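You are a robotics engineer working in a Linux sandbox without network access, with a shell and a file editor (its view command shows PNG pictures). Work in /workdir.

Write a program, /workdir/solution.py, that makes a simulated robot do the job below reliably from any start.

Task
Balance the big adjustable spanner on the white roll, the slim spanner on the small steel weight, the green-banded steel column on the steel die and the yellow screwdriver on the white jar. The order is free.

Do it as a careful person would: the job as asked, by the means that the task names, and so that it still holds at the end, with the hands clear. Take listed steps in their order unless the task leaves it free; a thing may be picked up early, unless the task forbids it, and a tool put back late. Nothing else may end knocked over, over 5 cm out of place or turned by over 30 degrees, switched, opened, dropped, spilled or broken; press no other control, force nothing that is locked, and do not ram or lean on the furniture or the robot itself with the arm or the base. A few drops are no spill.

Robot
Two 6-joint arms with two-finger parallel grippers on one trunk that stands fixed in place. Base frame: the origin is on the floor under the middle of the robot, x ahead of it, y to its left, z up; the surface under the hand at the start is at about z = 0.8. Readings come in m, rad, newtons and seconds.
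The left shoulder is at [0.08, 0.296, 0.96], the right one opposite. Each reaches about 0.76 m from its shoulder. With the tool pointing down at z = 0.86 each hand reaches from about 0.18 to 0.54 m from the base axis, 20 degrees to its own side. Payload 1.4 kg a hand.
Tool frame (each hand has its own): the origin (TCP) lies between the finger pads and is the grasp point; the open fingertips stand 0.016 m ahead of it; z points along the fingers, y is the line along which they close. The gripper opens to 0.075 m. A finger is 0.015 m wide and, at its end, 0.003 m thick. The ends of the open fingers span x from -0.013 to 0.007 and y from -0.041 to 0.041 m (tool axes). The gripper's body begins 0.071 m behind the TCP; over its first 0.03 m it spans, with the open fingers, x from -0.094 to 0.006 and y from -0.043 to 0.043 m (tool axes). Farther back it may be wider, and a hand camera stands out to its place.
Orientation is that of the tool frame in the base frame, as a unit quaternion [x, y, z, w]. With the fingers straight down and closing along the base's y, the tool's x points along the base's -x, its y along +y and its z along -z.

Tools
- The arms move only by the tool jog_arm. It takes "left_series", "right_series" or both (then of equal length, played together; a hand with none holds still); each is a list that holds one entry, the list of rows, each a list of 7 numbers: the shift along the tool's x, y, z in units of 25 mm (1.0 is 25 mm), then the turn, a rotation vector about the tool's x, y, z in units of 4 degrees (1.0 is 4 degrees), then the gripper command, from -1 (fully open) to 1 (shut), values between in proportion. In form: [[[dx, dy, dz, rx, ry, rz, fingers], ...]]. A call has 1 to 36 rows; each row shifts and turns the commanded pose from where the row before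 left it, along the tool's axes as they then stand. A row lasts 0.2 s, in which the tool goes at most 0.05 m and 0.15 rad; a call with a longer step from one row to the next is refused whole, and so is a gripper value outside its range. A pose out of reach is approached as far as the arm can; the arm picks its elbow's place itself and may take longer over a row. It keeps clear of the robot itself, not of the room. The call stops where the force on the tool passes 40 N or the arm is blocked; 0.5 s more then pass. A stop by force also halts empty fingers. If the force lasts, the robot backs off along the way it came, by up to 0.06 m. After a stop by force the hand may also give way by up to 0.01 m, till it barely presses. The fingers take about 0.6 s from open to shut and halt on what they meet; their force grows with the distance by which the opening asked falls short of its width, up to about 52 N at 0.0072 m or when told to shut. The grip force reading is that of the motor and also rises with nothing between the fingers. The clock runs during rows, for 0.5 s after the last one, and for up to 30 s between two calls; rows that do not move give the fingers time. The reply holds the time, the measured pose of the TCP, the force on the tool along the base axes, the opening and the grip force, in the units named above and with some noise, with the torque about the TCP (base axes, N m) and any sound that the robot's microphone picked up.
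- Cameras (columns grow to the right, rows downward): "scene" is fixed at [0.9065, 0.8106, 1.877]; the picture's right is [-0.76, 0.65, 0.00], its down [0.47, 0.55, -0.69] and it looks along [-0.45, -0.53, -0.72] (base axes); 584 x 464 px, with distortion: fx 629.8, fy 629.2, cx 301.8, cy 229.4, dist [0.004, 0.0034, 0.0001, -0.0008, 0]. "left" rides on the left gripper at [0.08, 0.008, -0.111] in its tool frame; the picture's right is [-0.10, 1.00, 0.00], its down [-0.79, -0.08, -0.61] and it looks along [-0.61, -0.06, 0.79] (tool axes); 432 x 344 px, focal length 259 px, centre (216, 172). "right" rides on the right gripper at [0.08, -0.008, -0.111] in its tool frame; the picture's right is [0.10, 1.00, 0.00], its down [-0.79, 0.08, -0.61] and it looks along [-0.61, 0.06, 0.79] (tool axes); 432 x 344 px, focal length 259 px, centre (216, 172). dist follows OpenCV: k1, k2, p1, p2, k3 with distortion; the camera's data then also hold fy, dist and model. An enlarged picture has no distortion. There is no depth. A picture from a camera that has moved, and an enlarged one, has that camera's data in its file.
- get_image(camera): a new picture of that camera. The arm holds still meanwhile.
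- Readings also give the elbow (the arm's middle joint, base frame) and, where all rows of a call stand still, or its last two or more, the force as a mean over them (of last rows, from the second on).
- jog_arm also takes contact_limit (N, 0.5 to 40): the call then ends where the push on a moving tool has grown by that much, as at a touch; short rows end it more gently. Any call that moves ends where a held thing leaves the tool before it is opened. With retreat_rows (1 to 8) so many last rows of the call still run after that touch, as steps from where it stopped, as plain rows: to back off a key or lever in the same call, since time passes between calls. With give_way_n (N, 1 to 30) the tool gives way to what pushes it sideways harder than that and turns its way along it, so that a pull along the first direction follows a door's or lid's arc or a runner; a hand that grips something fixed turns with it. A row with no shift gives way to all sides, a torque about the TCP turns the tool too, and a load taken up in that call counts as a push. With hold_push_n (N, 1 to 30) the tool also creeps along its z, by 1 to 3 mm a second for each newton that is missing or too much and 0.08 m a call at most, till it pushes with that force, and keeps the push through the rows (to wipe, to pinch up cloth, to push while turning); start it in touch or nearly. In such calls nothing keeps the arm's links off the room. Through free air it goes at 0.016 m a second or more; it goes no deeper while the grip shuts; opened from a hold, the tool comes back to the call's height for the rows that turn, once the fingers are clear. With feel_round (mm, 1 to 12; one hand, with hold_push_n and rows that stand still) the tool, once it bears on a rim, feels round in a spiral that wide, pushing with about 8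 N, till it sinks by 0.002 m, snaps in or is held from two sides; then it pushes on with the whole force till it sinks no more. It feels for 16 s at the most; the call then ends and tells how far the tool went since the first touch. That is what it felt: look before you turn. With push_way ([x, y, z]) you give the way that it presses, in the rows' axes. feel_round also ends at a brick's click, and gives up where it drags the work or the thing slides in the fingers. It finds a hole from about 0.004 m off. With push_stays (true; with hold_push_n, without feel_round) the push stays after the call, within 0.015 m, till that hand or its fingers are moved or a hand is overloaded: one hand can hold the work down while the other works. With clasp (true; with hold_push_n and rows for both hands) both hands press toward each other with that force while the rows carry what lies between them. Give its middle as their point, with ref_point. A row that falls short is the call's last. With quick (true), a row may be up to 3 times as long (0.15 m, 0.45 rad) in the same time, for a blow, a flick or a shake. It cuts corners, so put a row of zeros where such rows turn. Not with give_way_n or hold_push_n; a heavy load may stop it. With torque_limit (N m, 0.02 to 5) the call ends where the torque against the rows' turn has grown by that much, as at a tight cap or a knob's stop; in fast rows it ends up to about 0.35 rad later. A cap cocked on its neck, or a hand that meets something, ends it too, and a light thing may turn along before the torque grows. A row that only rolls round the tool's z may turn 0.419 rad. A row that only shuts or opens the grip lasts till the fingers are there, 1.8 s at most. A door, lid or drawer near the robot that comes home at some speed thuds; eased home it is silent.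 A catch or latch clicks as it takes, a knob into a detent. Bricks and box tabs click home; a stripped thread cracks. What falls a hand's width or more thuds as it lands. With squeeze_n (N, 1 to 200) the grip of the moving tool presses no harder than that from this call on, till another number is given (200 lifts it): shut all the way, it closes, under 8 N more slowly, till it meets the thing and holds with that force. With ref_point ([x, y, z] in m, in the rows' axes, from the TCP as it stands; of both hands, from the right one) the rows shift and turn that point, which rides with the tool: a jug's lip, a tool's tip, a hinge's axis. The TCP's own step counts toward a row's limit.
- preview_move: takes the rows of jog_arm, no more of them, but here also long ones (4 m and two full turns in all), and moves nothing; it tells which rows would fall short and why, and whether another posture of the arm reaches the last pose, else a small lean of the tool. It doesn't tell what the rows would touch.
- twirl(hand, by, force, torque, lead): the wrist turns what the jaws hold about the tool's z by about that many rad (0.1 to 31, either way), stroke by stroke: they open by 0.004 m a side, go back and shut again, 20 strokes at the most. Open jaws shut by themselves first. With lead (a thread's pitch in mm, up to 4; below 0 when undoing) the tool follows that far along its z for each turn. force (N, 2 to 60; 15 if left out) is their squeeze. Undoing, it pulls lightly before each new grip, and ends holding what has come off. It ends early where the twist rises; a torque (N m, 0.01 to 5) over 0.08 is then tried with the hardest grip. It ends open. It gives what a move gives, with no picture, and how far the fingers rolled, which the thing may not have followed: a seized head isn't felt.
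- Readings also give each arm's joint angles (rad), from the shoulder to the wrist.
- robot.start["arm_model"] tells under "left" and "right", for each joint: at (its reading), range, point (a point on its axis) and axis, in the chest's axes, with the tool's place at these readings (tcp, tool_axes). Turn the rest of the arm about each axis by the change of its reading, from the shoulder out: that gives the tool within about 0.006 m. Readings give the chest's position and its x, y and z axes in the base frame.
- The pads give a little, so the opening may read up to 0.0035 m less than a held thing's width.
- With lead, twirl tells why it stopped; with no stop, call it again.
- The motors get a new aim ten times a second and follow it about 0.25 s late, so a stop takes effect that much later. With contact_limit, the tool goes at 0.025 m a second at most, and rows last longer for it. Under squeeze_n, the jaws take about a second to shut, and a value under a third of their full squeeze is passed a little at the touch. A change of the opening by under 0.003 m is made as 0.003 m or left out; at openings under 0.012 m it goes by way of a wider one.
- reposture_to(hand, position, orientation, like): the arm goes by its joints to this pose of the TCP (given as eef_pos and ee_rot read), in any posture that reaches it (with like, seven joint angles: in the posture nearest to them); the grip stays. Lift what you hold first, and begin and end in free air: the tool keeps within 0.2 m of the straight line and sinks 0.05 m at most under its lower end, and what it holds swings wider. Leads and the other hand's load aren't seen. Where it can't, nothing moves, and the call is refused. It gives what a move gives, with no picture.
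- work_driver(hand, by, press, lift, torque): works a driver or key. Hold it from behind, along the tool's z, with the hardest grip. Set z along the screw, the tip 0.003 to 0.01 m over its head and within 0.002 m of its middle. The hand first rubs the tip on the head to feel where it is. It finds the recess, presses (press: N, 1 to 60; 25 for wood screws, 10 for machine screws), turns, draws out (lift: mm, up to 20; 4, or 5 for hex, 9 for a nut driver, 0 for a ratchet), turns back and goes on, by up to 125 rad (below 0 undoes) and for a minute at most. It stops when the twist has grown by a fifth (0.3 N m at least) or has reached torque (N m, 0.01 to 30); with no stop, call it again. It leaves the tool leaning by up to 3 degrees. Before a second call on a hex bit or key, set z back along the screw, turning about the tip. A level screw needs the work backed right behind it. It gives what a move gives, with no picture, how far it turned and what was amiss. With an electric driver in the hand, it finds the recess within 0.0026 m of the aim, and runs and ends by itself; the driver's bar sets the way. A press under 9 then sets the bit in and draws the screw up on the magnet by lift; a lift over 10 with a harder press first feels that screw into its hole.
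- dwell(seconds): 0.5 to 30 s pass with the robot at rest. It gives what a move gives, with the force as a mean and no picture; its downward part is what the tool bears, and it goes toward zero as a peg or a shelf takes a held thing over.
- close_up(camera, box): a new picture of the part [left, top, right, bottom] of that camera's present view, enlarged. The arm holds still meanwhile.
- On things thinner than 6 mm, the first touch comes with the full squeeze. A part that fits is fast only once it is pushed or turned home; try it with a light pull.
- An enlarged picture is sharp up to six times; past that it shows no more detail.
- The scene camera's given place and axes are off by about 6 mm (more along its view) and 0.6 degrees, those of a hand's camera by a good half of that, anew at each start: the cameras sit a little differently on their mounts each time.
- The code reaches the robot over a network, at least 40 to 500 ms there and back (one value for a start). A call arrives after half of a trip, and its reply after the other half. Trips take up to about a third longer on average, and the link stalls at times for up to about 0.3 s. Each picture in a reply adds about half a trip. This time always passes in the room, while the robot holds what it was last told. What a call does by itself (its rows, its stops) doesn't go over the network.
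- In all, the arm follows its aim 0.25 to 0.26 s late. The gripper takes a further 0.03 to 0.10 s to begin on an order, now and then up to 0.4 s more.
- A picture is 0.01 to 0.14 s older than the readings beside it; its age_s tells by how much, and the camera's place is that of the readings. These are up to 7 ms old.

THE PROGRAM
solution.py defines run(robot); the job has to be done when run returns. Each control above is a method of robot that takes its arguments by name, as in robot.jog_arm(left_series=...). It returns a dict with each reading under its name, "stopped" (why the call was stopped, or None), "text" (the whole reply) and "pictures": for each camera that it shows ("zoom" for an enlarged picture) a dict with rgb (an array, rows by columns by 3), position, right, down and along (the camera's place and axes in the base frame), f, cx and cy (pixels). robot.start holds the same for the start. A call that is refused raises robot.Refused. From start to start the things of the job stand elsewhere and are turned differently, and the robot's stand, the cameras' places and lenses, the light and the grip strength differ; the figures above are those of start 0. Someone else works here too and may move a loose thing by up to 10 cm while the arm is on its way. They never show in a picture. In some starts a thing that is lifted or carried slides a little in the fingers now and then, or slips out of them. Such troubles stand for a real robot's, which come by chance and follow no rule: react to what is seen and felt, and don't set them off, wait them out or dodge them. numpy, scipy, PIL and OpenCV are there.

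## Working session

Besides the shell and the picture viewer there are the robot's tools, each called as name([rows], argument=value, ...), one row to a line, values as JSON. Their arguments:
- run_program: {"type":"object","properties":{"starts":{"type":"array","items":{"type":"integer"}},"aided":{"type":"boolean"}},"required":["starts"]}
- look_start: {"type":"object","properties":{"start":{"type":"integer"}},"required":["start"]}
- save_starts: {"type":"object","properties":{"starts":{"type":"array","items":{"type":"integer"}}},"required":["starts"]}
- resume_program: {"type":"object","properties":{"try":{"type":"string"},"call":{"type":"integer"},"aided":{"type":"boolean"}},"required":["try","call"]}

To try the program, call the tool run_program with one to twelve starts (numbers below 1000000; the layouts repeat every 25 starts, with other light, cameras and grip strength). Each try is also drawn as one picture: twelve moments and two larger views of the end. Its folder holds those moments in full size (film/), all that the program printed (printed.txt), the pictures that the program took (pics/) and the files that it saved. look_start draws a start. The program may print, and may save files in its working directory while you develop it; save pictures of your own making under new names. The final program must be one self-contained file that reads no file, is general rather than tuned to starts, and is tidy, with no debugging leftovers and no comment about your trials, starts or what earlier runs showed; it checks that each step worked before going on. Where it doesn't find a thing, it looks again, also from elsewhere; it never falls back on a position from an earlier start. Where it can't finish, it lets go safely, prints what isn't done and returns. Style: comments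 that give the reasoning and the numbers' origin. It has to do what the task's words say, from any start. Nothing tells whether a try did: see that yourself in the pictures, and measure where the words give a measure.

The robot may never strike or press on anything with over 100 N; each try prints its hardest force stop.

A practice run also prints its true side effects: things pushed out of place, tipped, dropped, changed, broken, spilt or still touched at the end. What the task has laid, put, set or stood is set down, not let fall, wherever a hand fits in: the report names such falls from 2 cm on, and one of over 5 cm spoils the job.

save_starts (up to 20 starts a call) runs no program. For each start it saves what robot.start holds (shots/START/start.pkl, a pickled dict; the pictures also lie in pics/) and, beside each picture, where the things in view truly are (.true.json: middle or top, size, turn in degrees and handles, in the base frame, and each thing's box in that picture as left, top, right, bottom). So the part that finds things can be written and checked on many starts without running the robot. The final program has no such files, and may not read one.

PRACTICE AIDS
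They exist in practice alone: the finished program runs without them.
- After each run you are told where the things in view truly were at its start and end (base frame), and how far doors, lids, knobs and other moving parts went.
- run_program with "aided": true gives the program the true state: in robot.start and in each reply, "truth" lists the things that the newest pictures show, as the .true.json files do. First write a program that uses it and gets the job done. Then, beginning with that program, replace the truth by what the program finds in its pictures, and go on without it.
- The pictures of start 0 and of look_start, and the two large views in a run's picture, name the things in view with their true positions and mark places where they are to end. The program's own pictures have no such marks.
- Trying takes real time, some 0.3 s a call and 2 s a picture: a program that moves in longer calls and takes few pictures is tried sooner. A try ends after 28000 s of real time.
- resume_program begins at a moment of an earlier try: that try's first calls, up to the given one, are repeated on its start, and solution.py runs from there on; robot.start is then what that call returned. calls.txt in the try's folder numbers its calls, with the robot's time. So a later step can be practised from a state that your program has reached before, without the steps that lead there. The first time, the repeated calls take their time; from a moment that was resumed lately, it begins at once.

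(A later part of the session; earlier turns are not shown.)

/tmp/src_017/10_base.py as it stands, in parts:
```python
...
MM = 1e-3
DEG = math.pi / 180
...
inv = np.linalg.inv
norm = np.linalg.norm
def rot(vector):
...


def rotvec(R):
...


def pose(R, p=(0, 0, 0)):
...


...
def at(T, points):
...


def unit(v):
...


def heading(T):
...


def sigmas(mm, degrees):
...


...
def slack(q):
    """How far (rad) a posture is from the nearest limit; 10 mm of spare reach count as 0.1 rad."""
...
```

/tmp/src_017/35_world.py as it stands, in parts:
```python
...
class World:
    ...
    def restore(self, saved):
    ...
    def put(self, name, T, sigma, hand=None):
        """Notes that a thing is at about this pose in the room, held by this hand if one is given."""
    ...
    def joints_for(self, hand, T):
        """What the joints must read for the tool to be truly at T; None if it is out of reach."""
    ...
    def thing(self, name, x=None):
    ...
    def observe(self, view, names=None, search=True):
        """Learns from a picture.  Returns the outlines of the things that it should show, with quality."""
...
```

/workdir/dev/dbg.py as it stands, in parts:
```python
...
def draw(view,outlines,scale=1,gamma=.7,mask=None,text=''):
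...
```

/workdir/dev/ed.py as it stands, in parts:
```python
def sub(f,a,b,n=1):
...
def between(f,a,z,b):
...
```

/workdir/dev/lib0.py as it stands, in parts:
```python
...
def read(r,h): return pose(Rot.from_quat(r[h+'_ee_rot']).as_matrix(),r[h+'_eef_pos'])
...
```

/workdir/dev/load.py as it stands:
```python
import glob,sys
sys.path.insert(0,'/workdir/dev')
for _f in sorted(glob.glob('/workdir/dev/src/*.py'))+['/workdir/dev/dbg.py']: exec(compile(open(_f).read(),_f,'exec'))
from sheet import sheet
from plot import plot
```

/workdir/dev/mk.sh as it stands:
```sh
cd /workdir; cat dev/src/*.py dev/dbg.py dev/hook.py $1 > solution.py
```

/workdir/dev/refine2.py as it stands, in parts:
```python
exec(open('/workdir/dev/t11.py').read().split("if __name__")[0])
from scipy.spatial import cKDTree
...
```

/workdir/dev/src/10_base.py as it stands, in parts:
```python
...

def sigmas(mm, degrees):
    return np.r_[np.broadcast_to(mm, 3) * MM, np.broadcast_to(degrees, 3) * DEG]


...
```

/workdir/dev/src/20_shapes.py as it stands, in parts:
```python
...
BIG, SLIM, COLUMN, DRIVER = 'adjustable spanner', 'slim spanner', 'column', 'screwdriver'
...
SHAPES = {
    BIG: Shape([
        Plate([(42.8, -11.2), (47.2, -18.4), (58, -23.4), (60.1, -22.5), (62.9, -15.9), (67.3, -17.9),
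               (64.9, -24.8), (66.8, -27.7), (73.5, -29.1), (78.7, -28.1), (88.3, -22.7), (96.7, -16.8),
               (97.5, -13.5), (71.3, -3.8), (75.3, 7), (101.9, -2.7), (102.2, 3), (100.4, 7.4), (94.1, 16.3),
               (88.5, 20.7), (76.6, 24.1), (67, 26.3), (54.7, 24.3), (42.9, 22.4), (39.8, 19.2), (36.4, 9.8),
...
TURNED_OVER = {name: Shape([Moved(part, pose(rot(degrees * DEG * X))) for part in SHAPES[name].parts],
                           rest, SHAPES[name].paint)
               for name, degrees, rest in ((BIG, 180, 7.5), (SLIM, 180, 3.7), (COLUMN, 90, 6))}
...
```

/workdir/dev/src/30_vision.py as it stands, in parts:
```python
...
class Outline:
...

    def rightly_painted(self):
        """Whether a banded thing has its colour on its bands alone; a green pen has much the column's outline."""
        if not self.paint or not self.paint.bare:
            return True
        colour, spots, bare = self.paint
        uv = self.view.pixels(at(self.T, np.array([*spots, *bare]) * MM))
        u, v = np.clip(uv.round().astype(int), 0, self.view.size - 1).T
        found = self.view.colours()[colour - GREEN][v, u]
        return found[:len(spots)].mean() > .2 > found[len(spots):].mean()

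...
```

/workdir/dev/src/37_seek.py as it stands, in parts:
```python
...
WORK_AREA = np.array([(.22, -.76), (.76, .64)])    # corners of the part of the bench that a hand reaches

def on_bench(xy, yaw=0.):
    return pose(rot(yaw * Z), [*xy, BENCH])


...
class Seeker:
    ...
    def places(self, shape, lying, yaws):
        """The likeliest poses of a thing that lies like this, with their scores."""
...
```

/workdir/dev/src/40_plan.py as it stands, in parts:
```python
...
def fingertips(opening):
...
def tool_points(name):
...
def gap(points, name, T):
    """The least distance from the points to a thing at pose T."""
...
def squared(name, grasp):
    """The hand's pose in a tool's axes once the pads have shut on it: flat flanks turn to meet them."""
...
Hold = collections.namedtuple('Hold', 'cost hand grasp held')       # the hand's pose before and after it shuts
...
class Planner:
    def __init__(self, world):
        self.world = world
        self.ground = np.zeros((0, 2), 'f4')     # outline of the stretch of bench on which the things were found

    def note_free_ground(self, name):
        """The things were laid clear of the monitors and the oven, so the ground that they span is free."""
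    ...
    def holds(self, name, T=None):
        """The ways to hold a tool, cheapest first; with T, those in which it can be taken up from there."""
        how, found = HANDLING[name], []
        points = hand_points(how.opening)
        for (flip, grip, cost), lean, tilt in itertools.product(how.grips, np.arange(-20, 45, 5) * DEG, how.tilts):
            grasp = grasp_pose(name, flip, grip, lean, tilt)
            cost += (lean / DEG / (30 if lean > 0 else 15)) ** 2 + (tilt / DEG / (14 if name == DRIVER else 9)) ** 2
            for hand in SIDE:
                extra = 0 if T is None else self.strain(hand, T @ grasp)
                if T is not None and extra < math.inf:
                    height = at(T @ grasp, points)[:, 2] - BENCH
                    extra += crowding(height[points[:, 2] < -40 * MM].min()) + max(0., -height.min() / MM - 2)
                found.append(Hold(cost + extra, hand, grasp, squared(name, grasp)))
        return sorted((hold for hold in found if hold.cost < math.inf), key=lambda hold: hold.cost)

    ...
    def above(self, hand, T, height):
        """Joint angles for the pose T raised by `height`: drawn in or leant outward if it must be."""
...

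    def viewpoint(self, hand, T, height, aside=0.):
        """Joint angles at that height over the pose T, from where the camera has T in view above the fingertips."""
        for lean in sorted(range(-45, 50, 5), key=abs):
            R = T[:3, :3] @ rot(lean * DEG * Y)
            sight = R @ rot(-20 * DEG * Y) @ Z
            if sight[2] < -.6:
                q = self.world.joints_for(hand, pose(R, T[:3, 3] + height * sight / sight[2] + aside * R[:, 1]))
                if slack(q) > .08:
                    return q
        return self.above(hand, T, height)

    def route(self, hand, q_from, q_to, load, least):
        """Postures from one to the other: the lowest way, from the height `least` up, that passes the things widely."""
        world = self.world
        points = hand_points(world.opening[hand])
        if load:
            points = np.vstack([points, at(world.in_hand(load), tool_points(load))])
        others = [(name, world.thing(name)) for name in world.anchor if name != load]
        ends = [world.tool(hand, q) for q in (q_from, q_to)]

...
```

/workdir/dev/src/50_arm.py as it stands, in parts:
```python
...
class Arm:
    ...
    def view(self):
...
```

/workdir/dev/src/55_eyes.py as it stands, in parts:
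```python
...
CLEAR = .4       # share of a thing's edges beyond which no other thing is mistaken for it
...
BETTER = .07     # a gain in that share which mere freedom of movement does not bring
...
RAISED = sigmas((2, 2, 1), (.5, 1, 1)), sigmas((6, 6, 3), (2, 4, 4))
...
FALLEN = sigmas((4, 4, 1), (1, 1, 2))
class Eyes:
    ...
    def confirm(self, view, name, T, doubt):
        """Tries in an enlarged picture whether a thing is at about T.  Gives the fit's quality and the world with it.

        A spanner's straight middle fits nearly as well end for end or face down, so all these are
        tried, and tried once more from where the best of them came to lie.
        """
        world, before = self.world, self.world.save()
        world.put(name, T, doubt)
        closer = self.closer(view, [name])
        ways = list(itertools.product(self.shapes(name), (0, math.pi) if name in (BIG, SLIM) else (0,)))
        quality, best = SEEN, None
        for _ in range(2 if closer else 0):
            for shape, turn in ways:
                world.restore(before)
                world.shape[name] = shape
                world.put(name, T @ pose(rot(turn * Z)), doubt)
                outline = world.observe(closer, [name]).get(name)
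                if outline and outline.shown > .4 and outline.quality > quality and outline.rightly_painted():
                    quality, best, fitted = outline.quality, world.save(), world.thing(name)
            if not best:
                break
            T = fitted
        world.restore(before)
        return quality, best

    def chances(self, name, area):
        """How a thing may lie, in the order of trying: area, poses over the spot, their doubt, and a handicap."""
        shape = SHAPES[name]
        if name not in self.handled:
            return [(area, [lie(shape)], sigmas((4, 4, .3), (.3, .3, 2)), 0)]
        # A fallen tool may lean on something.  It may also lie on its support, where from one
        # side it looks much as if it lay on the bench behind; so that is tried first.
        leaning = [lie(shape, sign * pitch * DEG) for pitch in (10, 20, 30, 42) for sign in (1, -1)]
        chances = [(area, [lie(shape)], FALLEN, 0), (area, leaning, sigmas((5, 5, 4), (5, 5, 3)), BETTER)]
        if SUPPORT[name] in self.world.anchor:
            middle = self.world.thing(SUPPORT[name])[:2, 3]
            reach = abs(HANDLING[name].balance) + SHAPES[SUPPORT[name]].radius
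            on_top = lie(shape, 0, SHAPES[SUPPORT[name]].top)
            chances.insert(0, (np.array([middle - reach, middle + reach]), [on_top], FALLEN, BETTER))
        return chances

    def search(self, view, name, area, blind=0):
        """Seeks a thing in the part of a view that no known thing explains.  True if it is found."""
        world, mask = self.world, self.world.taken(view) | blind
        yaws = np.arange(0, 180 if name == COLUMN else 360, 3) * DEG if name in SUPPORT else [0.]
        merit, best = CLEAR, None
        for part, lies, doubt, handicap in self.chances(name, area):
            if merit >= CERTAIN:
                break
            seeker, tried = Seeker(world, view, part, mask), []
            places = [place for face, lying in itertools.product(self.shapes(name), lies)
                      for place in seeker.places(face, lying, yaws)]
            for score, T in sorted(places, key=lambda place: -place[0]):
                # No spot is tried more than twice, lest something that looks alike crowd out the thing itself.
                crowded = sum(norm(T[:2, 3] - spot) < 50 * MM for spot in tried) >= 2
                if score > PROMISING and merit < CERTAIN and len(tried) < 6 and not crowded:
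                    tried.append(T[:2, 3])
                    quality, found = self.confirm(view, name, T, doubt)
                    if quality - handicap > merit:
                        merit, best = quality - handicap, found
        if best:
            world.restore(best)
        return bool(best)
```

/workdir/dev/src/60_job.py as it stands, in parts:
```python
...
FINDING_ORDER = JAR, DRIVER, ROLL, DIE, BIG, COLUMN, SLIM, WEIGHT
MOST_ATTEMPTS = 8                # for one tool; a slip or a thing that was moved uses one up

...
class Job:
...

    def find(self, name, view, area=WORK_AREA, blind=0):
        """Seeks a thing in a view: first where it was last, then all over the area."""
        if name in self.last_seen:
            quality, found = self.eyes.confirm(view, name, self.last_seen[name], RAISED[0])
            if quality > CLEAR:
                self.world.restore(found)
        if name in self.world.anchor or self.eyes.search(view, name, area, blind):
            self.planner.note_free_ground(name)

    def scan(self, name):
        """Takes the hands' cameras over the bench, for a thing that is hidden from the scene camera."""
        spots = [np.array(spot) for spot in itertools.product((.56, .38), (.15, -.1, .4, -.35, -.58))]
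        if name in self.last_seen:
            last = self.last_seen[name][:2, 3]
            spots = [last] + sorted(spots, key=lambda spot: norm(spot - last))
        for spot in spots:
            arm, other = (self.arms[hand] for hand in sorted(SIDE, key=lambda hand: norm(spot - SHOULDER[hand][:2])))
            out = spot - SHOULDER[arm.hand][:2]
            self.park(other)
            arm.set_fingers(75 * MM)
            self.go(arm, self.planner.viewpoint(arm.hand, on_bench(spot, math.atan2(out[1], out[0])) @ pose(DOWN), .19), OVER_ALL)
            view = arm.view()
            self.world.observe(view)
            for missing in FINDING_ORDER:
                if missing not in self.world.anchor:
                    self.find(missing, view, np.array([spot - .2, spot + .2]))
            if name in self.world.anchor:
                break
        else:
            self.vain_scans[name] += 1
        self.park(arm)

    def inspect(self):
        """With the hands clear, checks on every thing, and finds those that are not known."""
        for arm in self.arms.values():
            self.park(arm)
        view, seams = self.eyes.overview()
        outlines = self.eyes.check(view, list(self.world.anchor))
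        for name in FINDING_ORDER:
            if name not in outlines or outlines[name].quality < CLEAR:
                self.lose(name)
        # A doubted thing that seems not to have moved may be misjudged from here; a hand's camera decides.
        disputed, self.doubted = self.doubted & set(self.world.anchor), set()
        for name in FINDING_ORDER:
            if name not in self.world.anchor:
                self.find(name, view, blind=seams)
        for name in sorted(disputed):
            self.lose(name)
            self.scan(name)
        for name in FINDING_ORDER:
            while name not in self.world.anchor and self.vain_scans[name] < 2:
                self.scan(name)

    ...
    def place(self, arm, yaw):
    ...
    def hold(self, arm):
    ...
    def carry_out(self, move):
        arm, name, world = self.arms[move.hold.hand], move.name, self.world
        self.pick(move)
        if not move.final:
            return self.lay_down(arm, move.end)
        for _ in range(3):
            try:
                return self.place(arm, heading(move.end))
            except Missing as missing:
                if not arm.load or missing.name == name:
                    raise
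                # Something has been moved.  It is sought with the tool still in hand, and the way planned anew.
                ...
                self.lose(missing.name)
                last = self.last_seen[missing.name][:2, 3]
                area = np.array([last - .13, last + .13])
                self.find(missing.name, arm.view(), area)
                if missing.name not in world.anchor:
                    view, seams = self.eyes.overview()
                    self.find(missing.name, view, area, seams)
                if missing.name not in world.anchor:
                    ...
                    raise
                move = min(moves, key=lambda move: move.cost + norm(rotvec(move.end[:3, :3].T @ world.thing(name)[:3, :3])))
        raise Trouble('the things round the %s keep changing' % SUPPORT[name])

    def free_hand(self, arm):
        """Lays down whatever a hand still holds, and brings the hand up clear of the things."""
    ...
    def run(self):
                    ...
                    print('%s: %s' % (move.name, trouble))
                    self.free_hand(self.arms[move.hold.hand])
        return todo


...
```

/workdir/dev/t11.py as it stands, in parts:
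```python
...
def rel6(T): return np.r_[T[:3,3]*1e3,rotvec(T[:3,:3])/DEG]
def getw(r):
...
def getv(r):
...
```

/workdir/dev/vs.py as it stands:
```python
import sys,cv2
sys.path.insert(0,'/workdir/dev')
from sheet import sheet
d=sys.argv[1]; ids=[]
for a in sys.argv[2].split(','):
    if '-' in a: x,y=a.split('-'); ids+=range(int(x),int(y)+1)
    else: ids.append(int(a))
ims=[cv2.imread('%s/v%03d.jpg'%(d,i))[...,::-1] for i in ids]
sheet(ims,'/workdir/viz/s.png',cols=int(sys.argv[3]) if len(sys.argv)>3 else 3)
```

View /workdir/runs/023_start120/film.png

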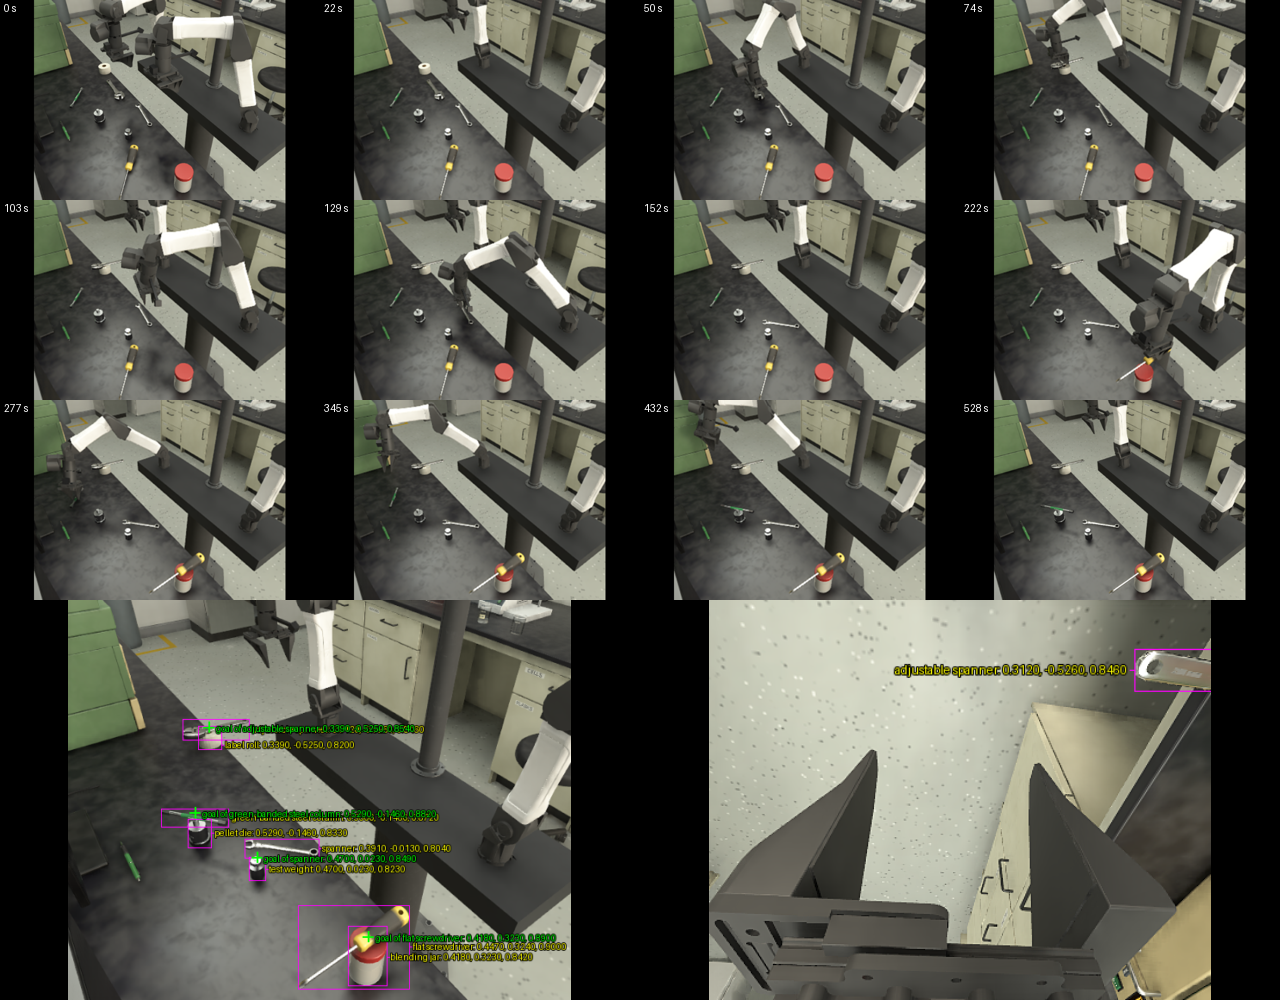

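```bash
cd /workdir; cat dev/t11.py; grep -n 'confirm' runs/023_start120/log.txt | sed -n 9,60p; sed -n '/^\[246\] \* MOVE/,/^\[294\]/p' runs/023_start127/log.txt | cut -c1-170
```

```text
exec(open('/workdir/dev/load.py').read())
def rel6(T): return np.r_[T[:3,3]*1e3,rotvec(T[:3,:3])/DEG]
def getw(r):
    w=World.__new__(World); import copy; w.__dict__=copy.deepcopy(r[1]); w.shape=dict(SHAPES); return w
def getv(r):
    p=dict(r[3])
    if p['rgb'].ndim<3: p['rgb']=cv2.imdecode(p['rgb'],1)
    return View(r[2],p)
46:[142] * confirm scene slim v51 0.11 no [395.6   3.4 803.7] off 17
47:[143]   confirm scene slim v52 0.45 OK [397.5 -10.  803.7] off 7
48:[144]   confirm scene slim v53 0.44 OK [397.5 -10.  803.7] off 7
49:[145]   confirm scene slim v54 0.32 OK [ 622.5 -702.5  803.7] off 727
50:[146]   confirm scene slim v55 0.32 OK [ 595.  -705.   803.7] off 721
51:[147]   confirm scene slim v56 0.32 OK [ 570.  -707.5  803.7] off 717
52:[148]   confirm scene slim v57 0.37 OK [ 647.5 -702.5  803.7] off 736
53:[149]   confirm scene slim v58 0.74 OK [ 620. -640.  846.] off 668
91:[262]   confirm scene colu v97 0.72 OK [ 565.9 -362.6  807. ] off 8
105:[303] * confirm scene colu v110 0.06 no [ 551.9 -331.1  807. ] off 49
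106:[304]   confirm scene colu v111 0.62 OK [ 582.5 -375.   807. ] off 7
133:[399] * confirm right slim v140 0.08 no [ 607.5 -640.   847.3] off 663
134:[400] * confirm right slim v141 0.24 no [ 572.5 -715.   803.7] off 725
135:[401] * confirm right slim v142 0.24 no [ 572.5 -715.   803.7] off 725
136:[402] * confirm right slim v143 0.22 no [ 550.  -782.5  803.7] off 786
137:[403] * confirm right slim v144 0.21 no [ 565.  -782.5  803.7] off 789
138:[404] * confirm right slim v145 0.22 no [ 672.5 -715.   803.7] off 756
139:[405]   confirm right slim v146 0.48 OK [ 745. -445.  846.] off 558
140:[406]   confirm right slim v147 0.49 OK [ 745. -445.  846.] off 558
141:[407]   confirm right slim v148 0.68 OK [ 772.5 -502.5  847. ] off 621
143:[413] * confirm scene slim v150 0.07 no [ 773.7 -503.5  847. ] off 622
144:[414]   confirm scene slim v151 0.44 OK [395.  -10.  803.7] off 5
145:[415]   confirm scene slim v152 0.46 OK [397.5 -10.  803.7] off 7
146:[416]   confirm scene slim v153 0.32 OK [ 625.  -702.5  803.7] off 728
147:[417]   confirm scene slim v154 0.31 OK [ 577.5 -705.   803.7] off 717
148:[418]   confirm scene slim v155 0.31 OK [ 572.5 -707.5  803.7] off 718
149:[419]   confirm scene slim v156 0.36 OK [ 635.  -705.   803.7] off 734
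150:[420]   confirm scene slim v157 0.74 OK [ 620. -640.  846.] off 668
[246] * MOVE colu right f0 g18 l40 t0 4.7
[248]   v91 grasp [ -7.4   3.8 147.3  -6.2  -3.3  -0.8] w29.9 
[248] * TROUBLE the column is not seen where it was
[253] * SCAN column
[256]   confirm right colu v94 0.62 OK [566.3 -40.4 806.7] off 5
[257]   inspect adj 0.00B sli 0.00B col 0.62 scr 0.00B rol 0.00 wei 0.00 die 0.00 jar 0.00
[257] * MOVE colu right f0 g18 l40 t0 3.8
[259]   v95 grasp [ -2.4  -3.3 146.   -6.1  -3.1  -0.3] w30.4 
[259] * TROUBLE the column is not seen where it was
[264] * SCAN column
[267]   confirm right colu v98 0.63 OK [567.  -40.1 807.5] off 6
[268]   inspect adj 0.00B sli 0.00B col 0.63 scr 0.00B rol 0.00 wei 0.00 die 0.00 jar 0.00
[268] * MOVE colu right f0 g18 l40 t0 3.8
[270]   v99 grasp [ -2.7  -3.1 145.1  -5.7  -3.2  -0.2] w29.9 
[270] * TROUBLE the column is not seen where it was
[275] * SCAN column
[278]   confirm right colu v102 0.62 OK [567.1 -40.1 807.9] off 6
[279]   inspect adj 0.00B sli 0.00B col 0.62 scr 0.00B rol 0.00 wei 0.00 die 0.00 jar 0.00
[279] * MOVE colu right f0 g18 l40 t0 3.8
[282]   v104 grasp [-178.7   -0.6  150.9   -1.3    9.7    0.1] w30.4 col 0.57
[283] * TRUE die [0.486, -0.039, 0.833] 156.0 -> [0.501, -0.012, 0.833] 158.0 tilt 0
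[284] * TRUE die [0.501, -0.012, 0.833] 158.0 -> [0.513, 0.012, 0.833] 159.0 tilt 0
[285]   v106 grasp [-87.2  -0.1  83.8  -1.2   9.6  -0.1] w30.4 die 0.05 col 0.60
[285] * TROUBLE the die is not seen where it was
[293] * confirm scene die v108 0.05 no [489.7 -42.  800.3] off 59
[294]   confirm scene die v109 0.57 OK [517.5  10.  800. ] off 5
```

```bash
cd /workdir; python dev/vs.py runs/023_start120 51,52,53,57,58,148 3
```

```text
(no output)
```

View /workdir/viz/s.png

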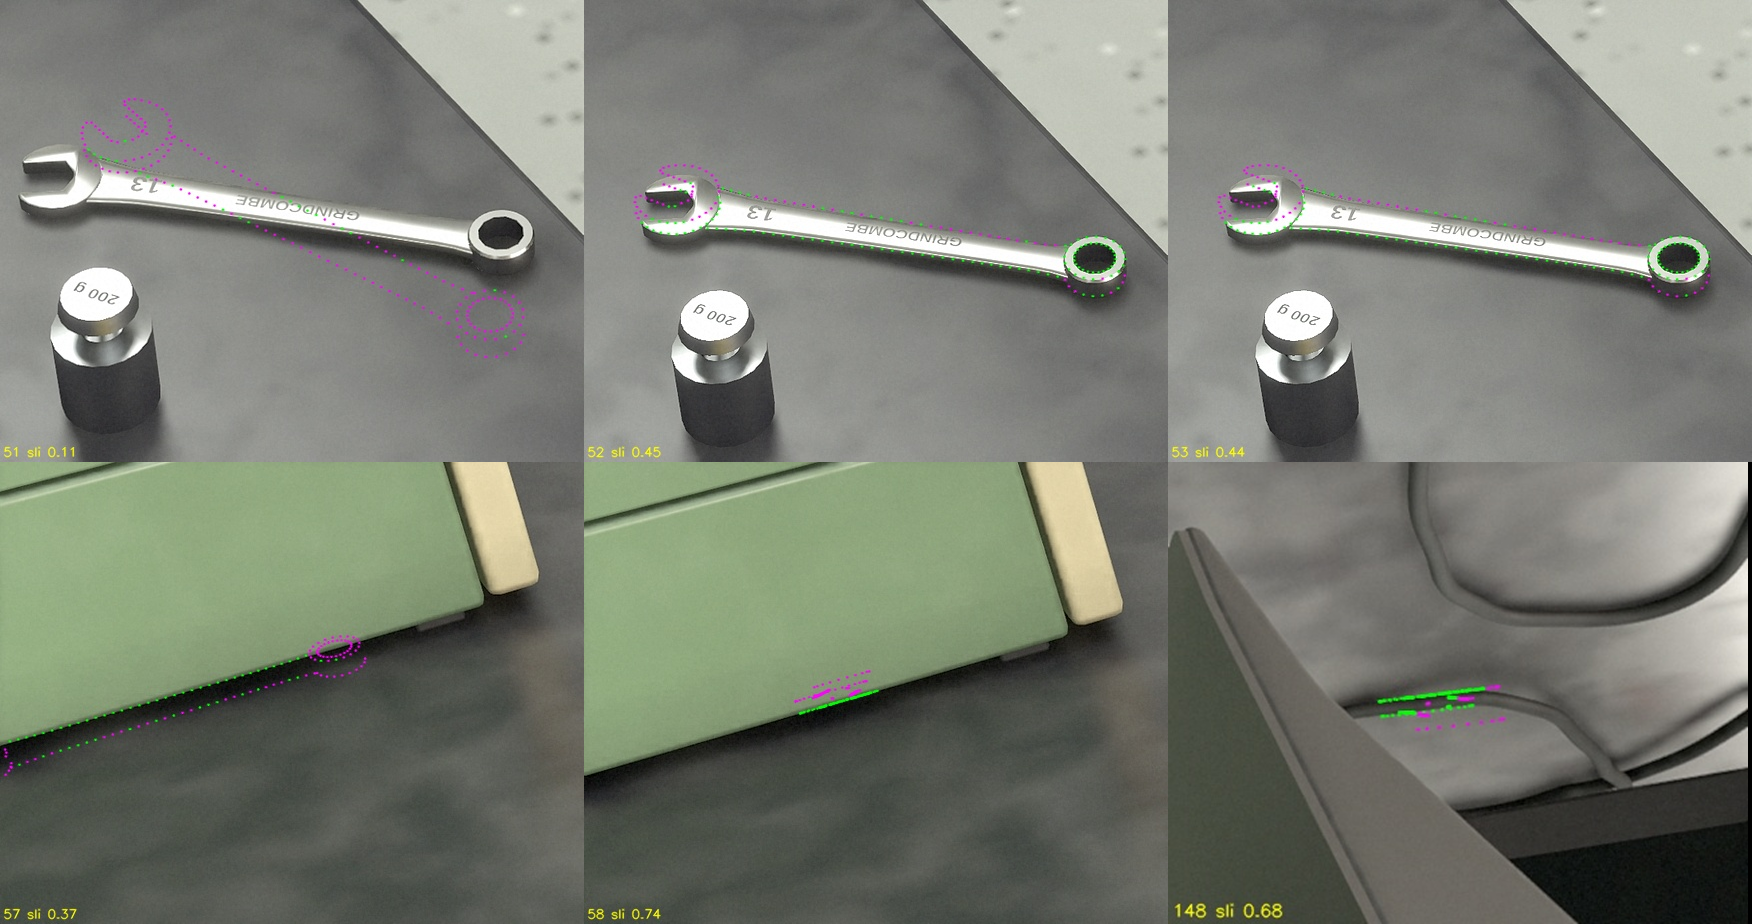

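```bash
cd /workdir; cat dev/load.py dev/dbg.py; cat > /tmp/a.py <<'E'
exec(open('/workdir/dev/t11.py').read())
R=pickle.load(open('runs/023_start120/rec.pkl','rb'))
r=[x for x in R if x[0]==52][0]
print(r[6][SLIM])
v=getv(r); w=getw(r); T0=w.thing(SLIM); print(rel6(T0), r[4], r[5])
ims=[]
for sh in (SHAPES[SLIM],TURNED_OVER[SLIM]):
  for doubt in (FALLEN, sigmas((4,4,1),(1,1,4))):
    w=getw(r); w.shape[SLIM]=sh; w.put(SLIM,T0,doubt)
    o=w.observe(v,[SLIM]); print(o[SLIM].quality, rel6(w.thing(SLIM)), heading(w.thing(SLIM))/DEG)
    ims.append(draw(v,o))
cv2.imwrite('viz/s.png',np.vstack([np.hstack(ims[:2]),np.hstack(ims[2:])])[...,::-1])
E
python /tmp/a.py
```

```text
import glob,sys
sys.path.insert(0,'/workdir/dev')
for _f in sorted(glob.glob('/workdir/dev/src/*.py'))+['/workdir/dev/dbg.py']: exec(compile(open(_f).read(),_f,'exec'))
from sheet import sheet
from plot import plot
import pickle,time,glob,sys,os
np.set_printoptions(precision=1,suppress=True,linewidth=200)
TRUE={'adjustable spanner':BIG,'spanner':SLIM,'green-banded steel column':COLUMN,'flat screwdriver':DRIVER,'label roll':ROLL,'test weight':WEIGHT,'pellet die':DIE,'blending jar':JAR}
def true_poses(r):
    out={}
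    for t in r.get('truth',[]):
        if t['name'] in TRUE:
            n=TRUE[t['name']]; c=t['centre']
            out[n]=pose(rot(Z*t['yaw']*DEG*(n in SUPPORT)),[c[0],c[1],BENCH+SHAPES[n].rest if c[2]<.82 or n not in SUPPORT else c[2]])
    return out
def draw(view,outlines,scale=1,gamma=.7,mask=None,text=''):
    im=(255*(view.rgb/255.)**gamma).astype('u1')
    if mask is not None: im[cv2.morphologyEx(mask,cv2.MORPH_GRADIENT,np.ones((2,2),'u1'))>0]=(0,120,255)
    im=cv2.resize(im,None,fx=scale,fy=scale,interpolation=cv2.INTER_CUBIC)
    for n,o in outlines.items():
        off,w=view.nearest_edges(o.uv,o.normals,1.)
        for p,ww in zip(o.uv,w): cv2.circle(im,tuple(map(int,np.round(((p+.5)*scale-.5)*16))),10,(0,255,0) if ww>.25 else (255,0,255),-1,cv2.LINE_AA,4)
    cv2.putText(im,text+' '+' '.join('%s %.2f'%(n[:3],getattr(o,'quality',0)) for n,o in outlines.items()),(3,im.shape[0]-6),0,.42,(255,255,0),1,cv2.LINE_AA)
    return im
{'name': 'spanner', 'centre': [0.391, -0.013, 0.804], 'size': [0.174, 0.03, 0.009], 'yaw': -46.0, 'tilt': 1, 'foot_top_z': [0.798, 0.809], 'handles': [[0.391, -0.014, 0.804]]}
[397.5 -10.  803.7   0.    0.  -45. ] ['slim spanner'] True
0.42986741020193736 [396.1 -10.8 803.    0.2   1.1 -46.8] -46.818074083862975
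0.42678540744710025 [396.2 -11.5 803.6   1.1  -1.2 -45.9] -45.95886502089072
0.44082845899699835 [396.4 -11.4 803.8   0.9  -1.5 -45.6] -45.615677993496575
0.44097548235824896 [396.4 -11.4 803.8   1.   -1.5 -45.6] -45.64362068373368
```

View /workdir/viz/s.png

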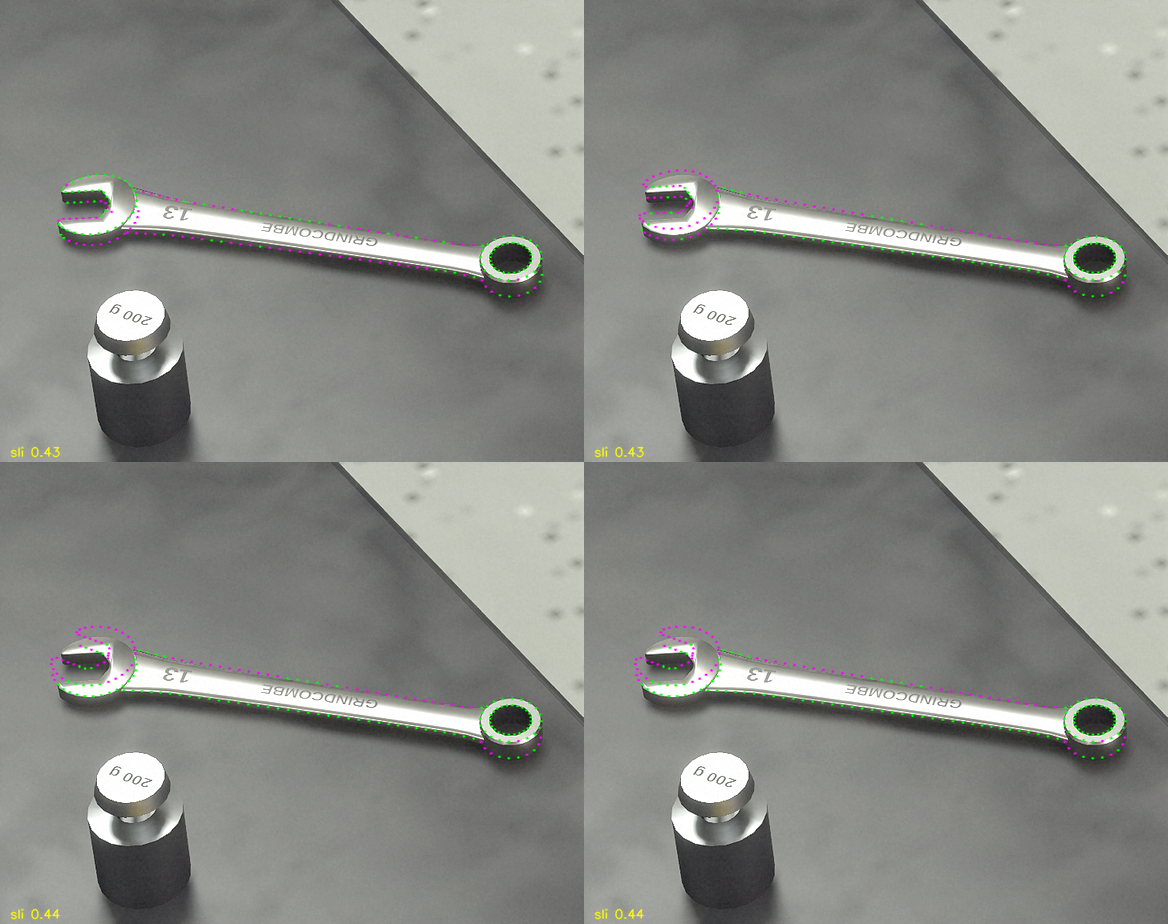

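```bash
cd /workdir; cat > /tmp/e.py <<'E'
exec(open('/workdir/dev/ed.py').read())
sub('55_eyes',"""                if outline and outline.shown > .4 and outline.quality > quality and outline.rightly_painted():""",
"""                if outline and outline.quality > quality and outline.telling():""")
sub('30_vision','''    def rightly_painted(self):
        """Whether a banded thing has its colour on its bands alone; a green pen has much the column's outline."""
        if not self.paint or not self.paint.bare:
            return True
''','''    def telling(self):
        """Whether a good fit of this outline proves that the thing is there.

        Seen edge on, an outline is little more than a line, which any cable matches.  And a green
        pen has much the column's outline, so a banded thing must have its colour on its bands alone.
        """
        if self.shown < .4 or abs(unit(inv(self.T)[:3, 3])[2]) < math.sin(20 * DEG):
            return False
        if not self.paint or not self.paint.bare:
            return True
''')
sub('55_eyes','''    def search(self, view, name, area, blind=0):''','''    def borne(self, name, T):
        """Whether a thing could rest at T: it is level, or its raised half lies against something."""
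        if abs(T[2, 0]) < .1:
            return True
        points = at(T, tool_points(name))
        points = points[points[:, 2] > T[2, 3] - 10 * MM]
        return any(gap(points, other, self.world.thing(other)) < 15 * MM for other in self.world.anchor)

    def search(self, view, name, area, blind=0):''')
sub('55_eyes',"""                      for place in seeker.places(face, lying, yaws)]""","""                      for place in seeker.places(face, lying, yaws) if self.borne(name, place[1])]""")
sub('55_eyes',"chances.insert(0, (np.array([middle - reach, middle + reach]), [on_top], FALLEN, BETTER))","chances.insert(0, (around(middle, reach), [on_top], FALLEN, BETTER))")
sub('37_seek','''def on_bench(''','''def around(xy, reach):
    return np.array([xy - reach, xy + reach])


def on_bench(''')
between('60_job','    def find(self','    def scan(self','''    def find(self, name, view, area=None, blind=0):
        """Seeks a thing in a view: where it was last, then round about there, and then over the area, if given."""
        areas = [] if area is None else [area]
        if name in self.last_seen:
            quality, found = self.eyes.confirm(view, name, self.last_seen[name], RAISED[0])
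            if quality > CLEAR:
                self.world.restore(found)
            areas.insert(0, around(self.last_seen[name][:2, 3], STRAYED))
        if name in self.world.anchor or any(self.eyes.search(view, name, area, blind) for area in areas):
            self.planner.note_free_ground(name)

''')
sub('60_job',"self.find(missing, view, np.array([spot - .2, spot + .2]))","self.find(missing, view, around(spot, .2))")
sub('60_job',"self.find(name, view, blind=seams)","self.find(name, view, WORK_AREA, seams)")
sub('60_job','''                last = self.last_seen[missing.name][:2, 3]
                area = np.array([last - .13, last + .13])
                self.find(missing.name, arm.view(), area)
''','''                self.find(missing.name, arm.view())
''')
sub('60_job',"self.find(missing.name, view, area, seams)","self.find(missing.name, view, blind=seams)")
sub('60_job','''MOST_ATTEMPTS = 8 ''','''STRAYED = .13                    # a little more than the 10 cm by which someone may move a thing
MOST_ATTEMPTS = 8 ''')
between('40_plan','    def viewpoint(self','    def route(self','''    def viewpoint(self, hand, T, height, aside=0.):
        """Joint angles at that height over the pose T, from where the camera has T in view above the fingertips.

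        The hand is leant as little as it can be.  High over all things it may be turned, too.
        """
        turns = sorted(range(-90, 91, 15), key=abs) if height > .12 else [0]
        for turn, lean in itertools.product(turns, sorted(range(-45, 50, 5), key=abs)):
            R = rot(turn * DEG * Z) @ T[:3, :3] @ rot(lean * DEG * Y)
            sight = R @ rot(-20 * DEG * Y) @ Z
            if sight[2] < -.6:
                q = self.world.joints_for(hand, pose(R, T[:3, 3] + height * sight / sight[2] + aside * R[:, 1]))
                if slack(q) > .08:
                    return q
        return self.above(hand, T, height)

''')
sub('40_plan','''        self.ground = np.zeros((0, 2), 'f4')     # outline of the stretch of bench on which the things were found
''','''        self.ground = np.zeros((0, 2), 'f4')     # outline of the stretch of bench on which the things were found
        self.failed = collections.defaultdict(list)      # for each tool, the holds that came to nothing
''')
sub('40_plan','''                found.append(Hold(cost + extra, hand, grasp, squared(name, grasp)))
''','''                    # One failure may be chance; after more, another hold is worth trying.
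                    extra += 2 * sum(old.hand == hand and angle_between(old.grasp, grasp) < 12 * DEG
                                     for old in self.failed[name][1:])
                found.append(Hold(cost + extra, hand, grasp, squared(name, grasp)))
''')
sub('10_base','''def sigmas(''','''def angle_between(A, B):
    return norm(rotvec(A[:3, :3].T @ B[:3, :3]))


def sigmas(''')
sub('60_job',"move.cost + norm(rotvec(move.end[:3, :3].T @ world.thing(name)[:3, :3])))","move.cost + angle_between(move.end, world.thing(name)))")
sub('60_job','''                    self.free_hand(self.arms[move.hold.hand])''','''                    self.planner.failed[move.name].append(move.hold)
                    self.free_hand(self.arms[move.hold.hand])''')
E
cat dev/ed.py; python /tmp/e.py; grep -n 'cost += (lean' -B3 -A3 dev/src/40_plan.py
```

```text
def sub(f,a,b,n=1):
    p='/workdir/dev/src/'+f; s=open(p).read(); assert s.count(a)>=1,(f,a); assert n==0 or s.count(a)==n,(f,a,s.count(a)); open(p,'w').write(s.replace(a,b))
def between(f,a,z,b):
    p='/workdir/dev/src/'+f; s=open(p).read(); assert s.count(a)==1,(f,a,s.count(a)); i=s.index(a); j=s.index(z,i+1) if z else len(s); open(p,'w').write(s[:i]+b+s[j:])
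157-        points = hand_points(how.opening)
158-        for (flip, grip, cost), lean, tilt in itertools.product(how.grips, np.arange(-20, 45, 5) * DEG, how.tilts):
159-            grasp = grasp_pose(name, flip, grip, lean, tilt)
160:            cost += (lean / DEG / (30 if lean > 0 else 15)) ** 2 + (tilt / DEG / (14 if name == DRIVER else 9)) ** 2
161-            for hand in SIDE:
162-                extra = 0 if T is None else self.strain(hand, T @ grasp)
163-                if T is not None and extra < math.inf:Traceback (most recent call last):
  File "/tmp/e.py", line 2, in <module>
    sub('55_eyes',"""                if outline and outline.shown > .4 and outline.quality > quality and outline.rightly_painted():""",
    ~~~^^^^^^^^^^^^^^^^^^^^^^^^^^^^^^^^^^^^^^^^^^^^^^^^^^^^^^^^^^^^^^^^^^^^^^^^^^^^^^^^^^^^^^^^^^^^^^^^^^^^^^^^^^^^^^^^^^^^^^^^^^^^^^^^
    """                if outline and outline.quality > quality and outline.telling():""")
    ^^^^^^^^^^^^^^^^^^^^^^^^^^^^^^^^^^^^^^^^^^^^^^^^^^^^^^^^^^^^^^^^^^^^^^^^^^^^^^^^^^^^^^
  File "<string>", line 2, in sub
FileNotFoundError: [Errno 2] No such file or directory: '/workdir/dev/src/55_eyes'
```

```bash
cd /workdir; sed -i "s#p='/workdir/dev/src/'+f;#p='/workdir/dev/src/'+f.removesuffix('.py')+'.py';#" dev/ed.py; python /tmp/e.py && sh dev/mk.sh && grep -n "rightly" -r dev/src dev/*.py | grep -v sol_017; grep -n "held thing left" runs/023_start120/calls.txt | cut -c1-100 | head -3; sed -n 133,142p runs/023_start120/calls.txt | cut -c1-100; sed -n 244,248p runs/023_start127/calls.txt | cut -c1-100
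```

```text
133 128.7 s jog_arm
134 129.9 s jog_arm
135 133.0 s jog_arm
136 135.6 s jog_arm
137 141.8 s jog_arm
138 141.8 s close_up
139 141.9 s close_up
140 141.9 s close_up
141 142.0 s close_up
142 143.4 s close_up
244 266.4 s close_up
245 266.7 s close_up
246 267.0 s close_up
247 275.3 s jog_arm
248 275.4 s get_image
```

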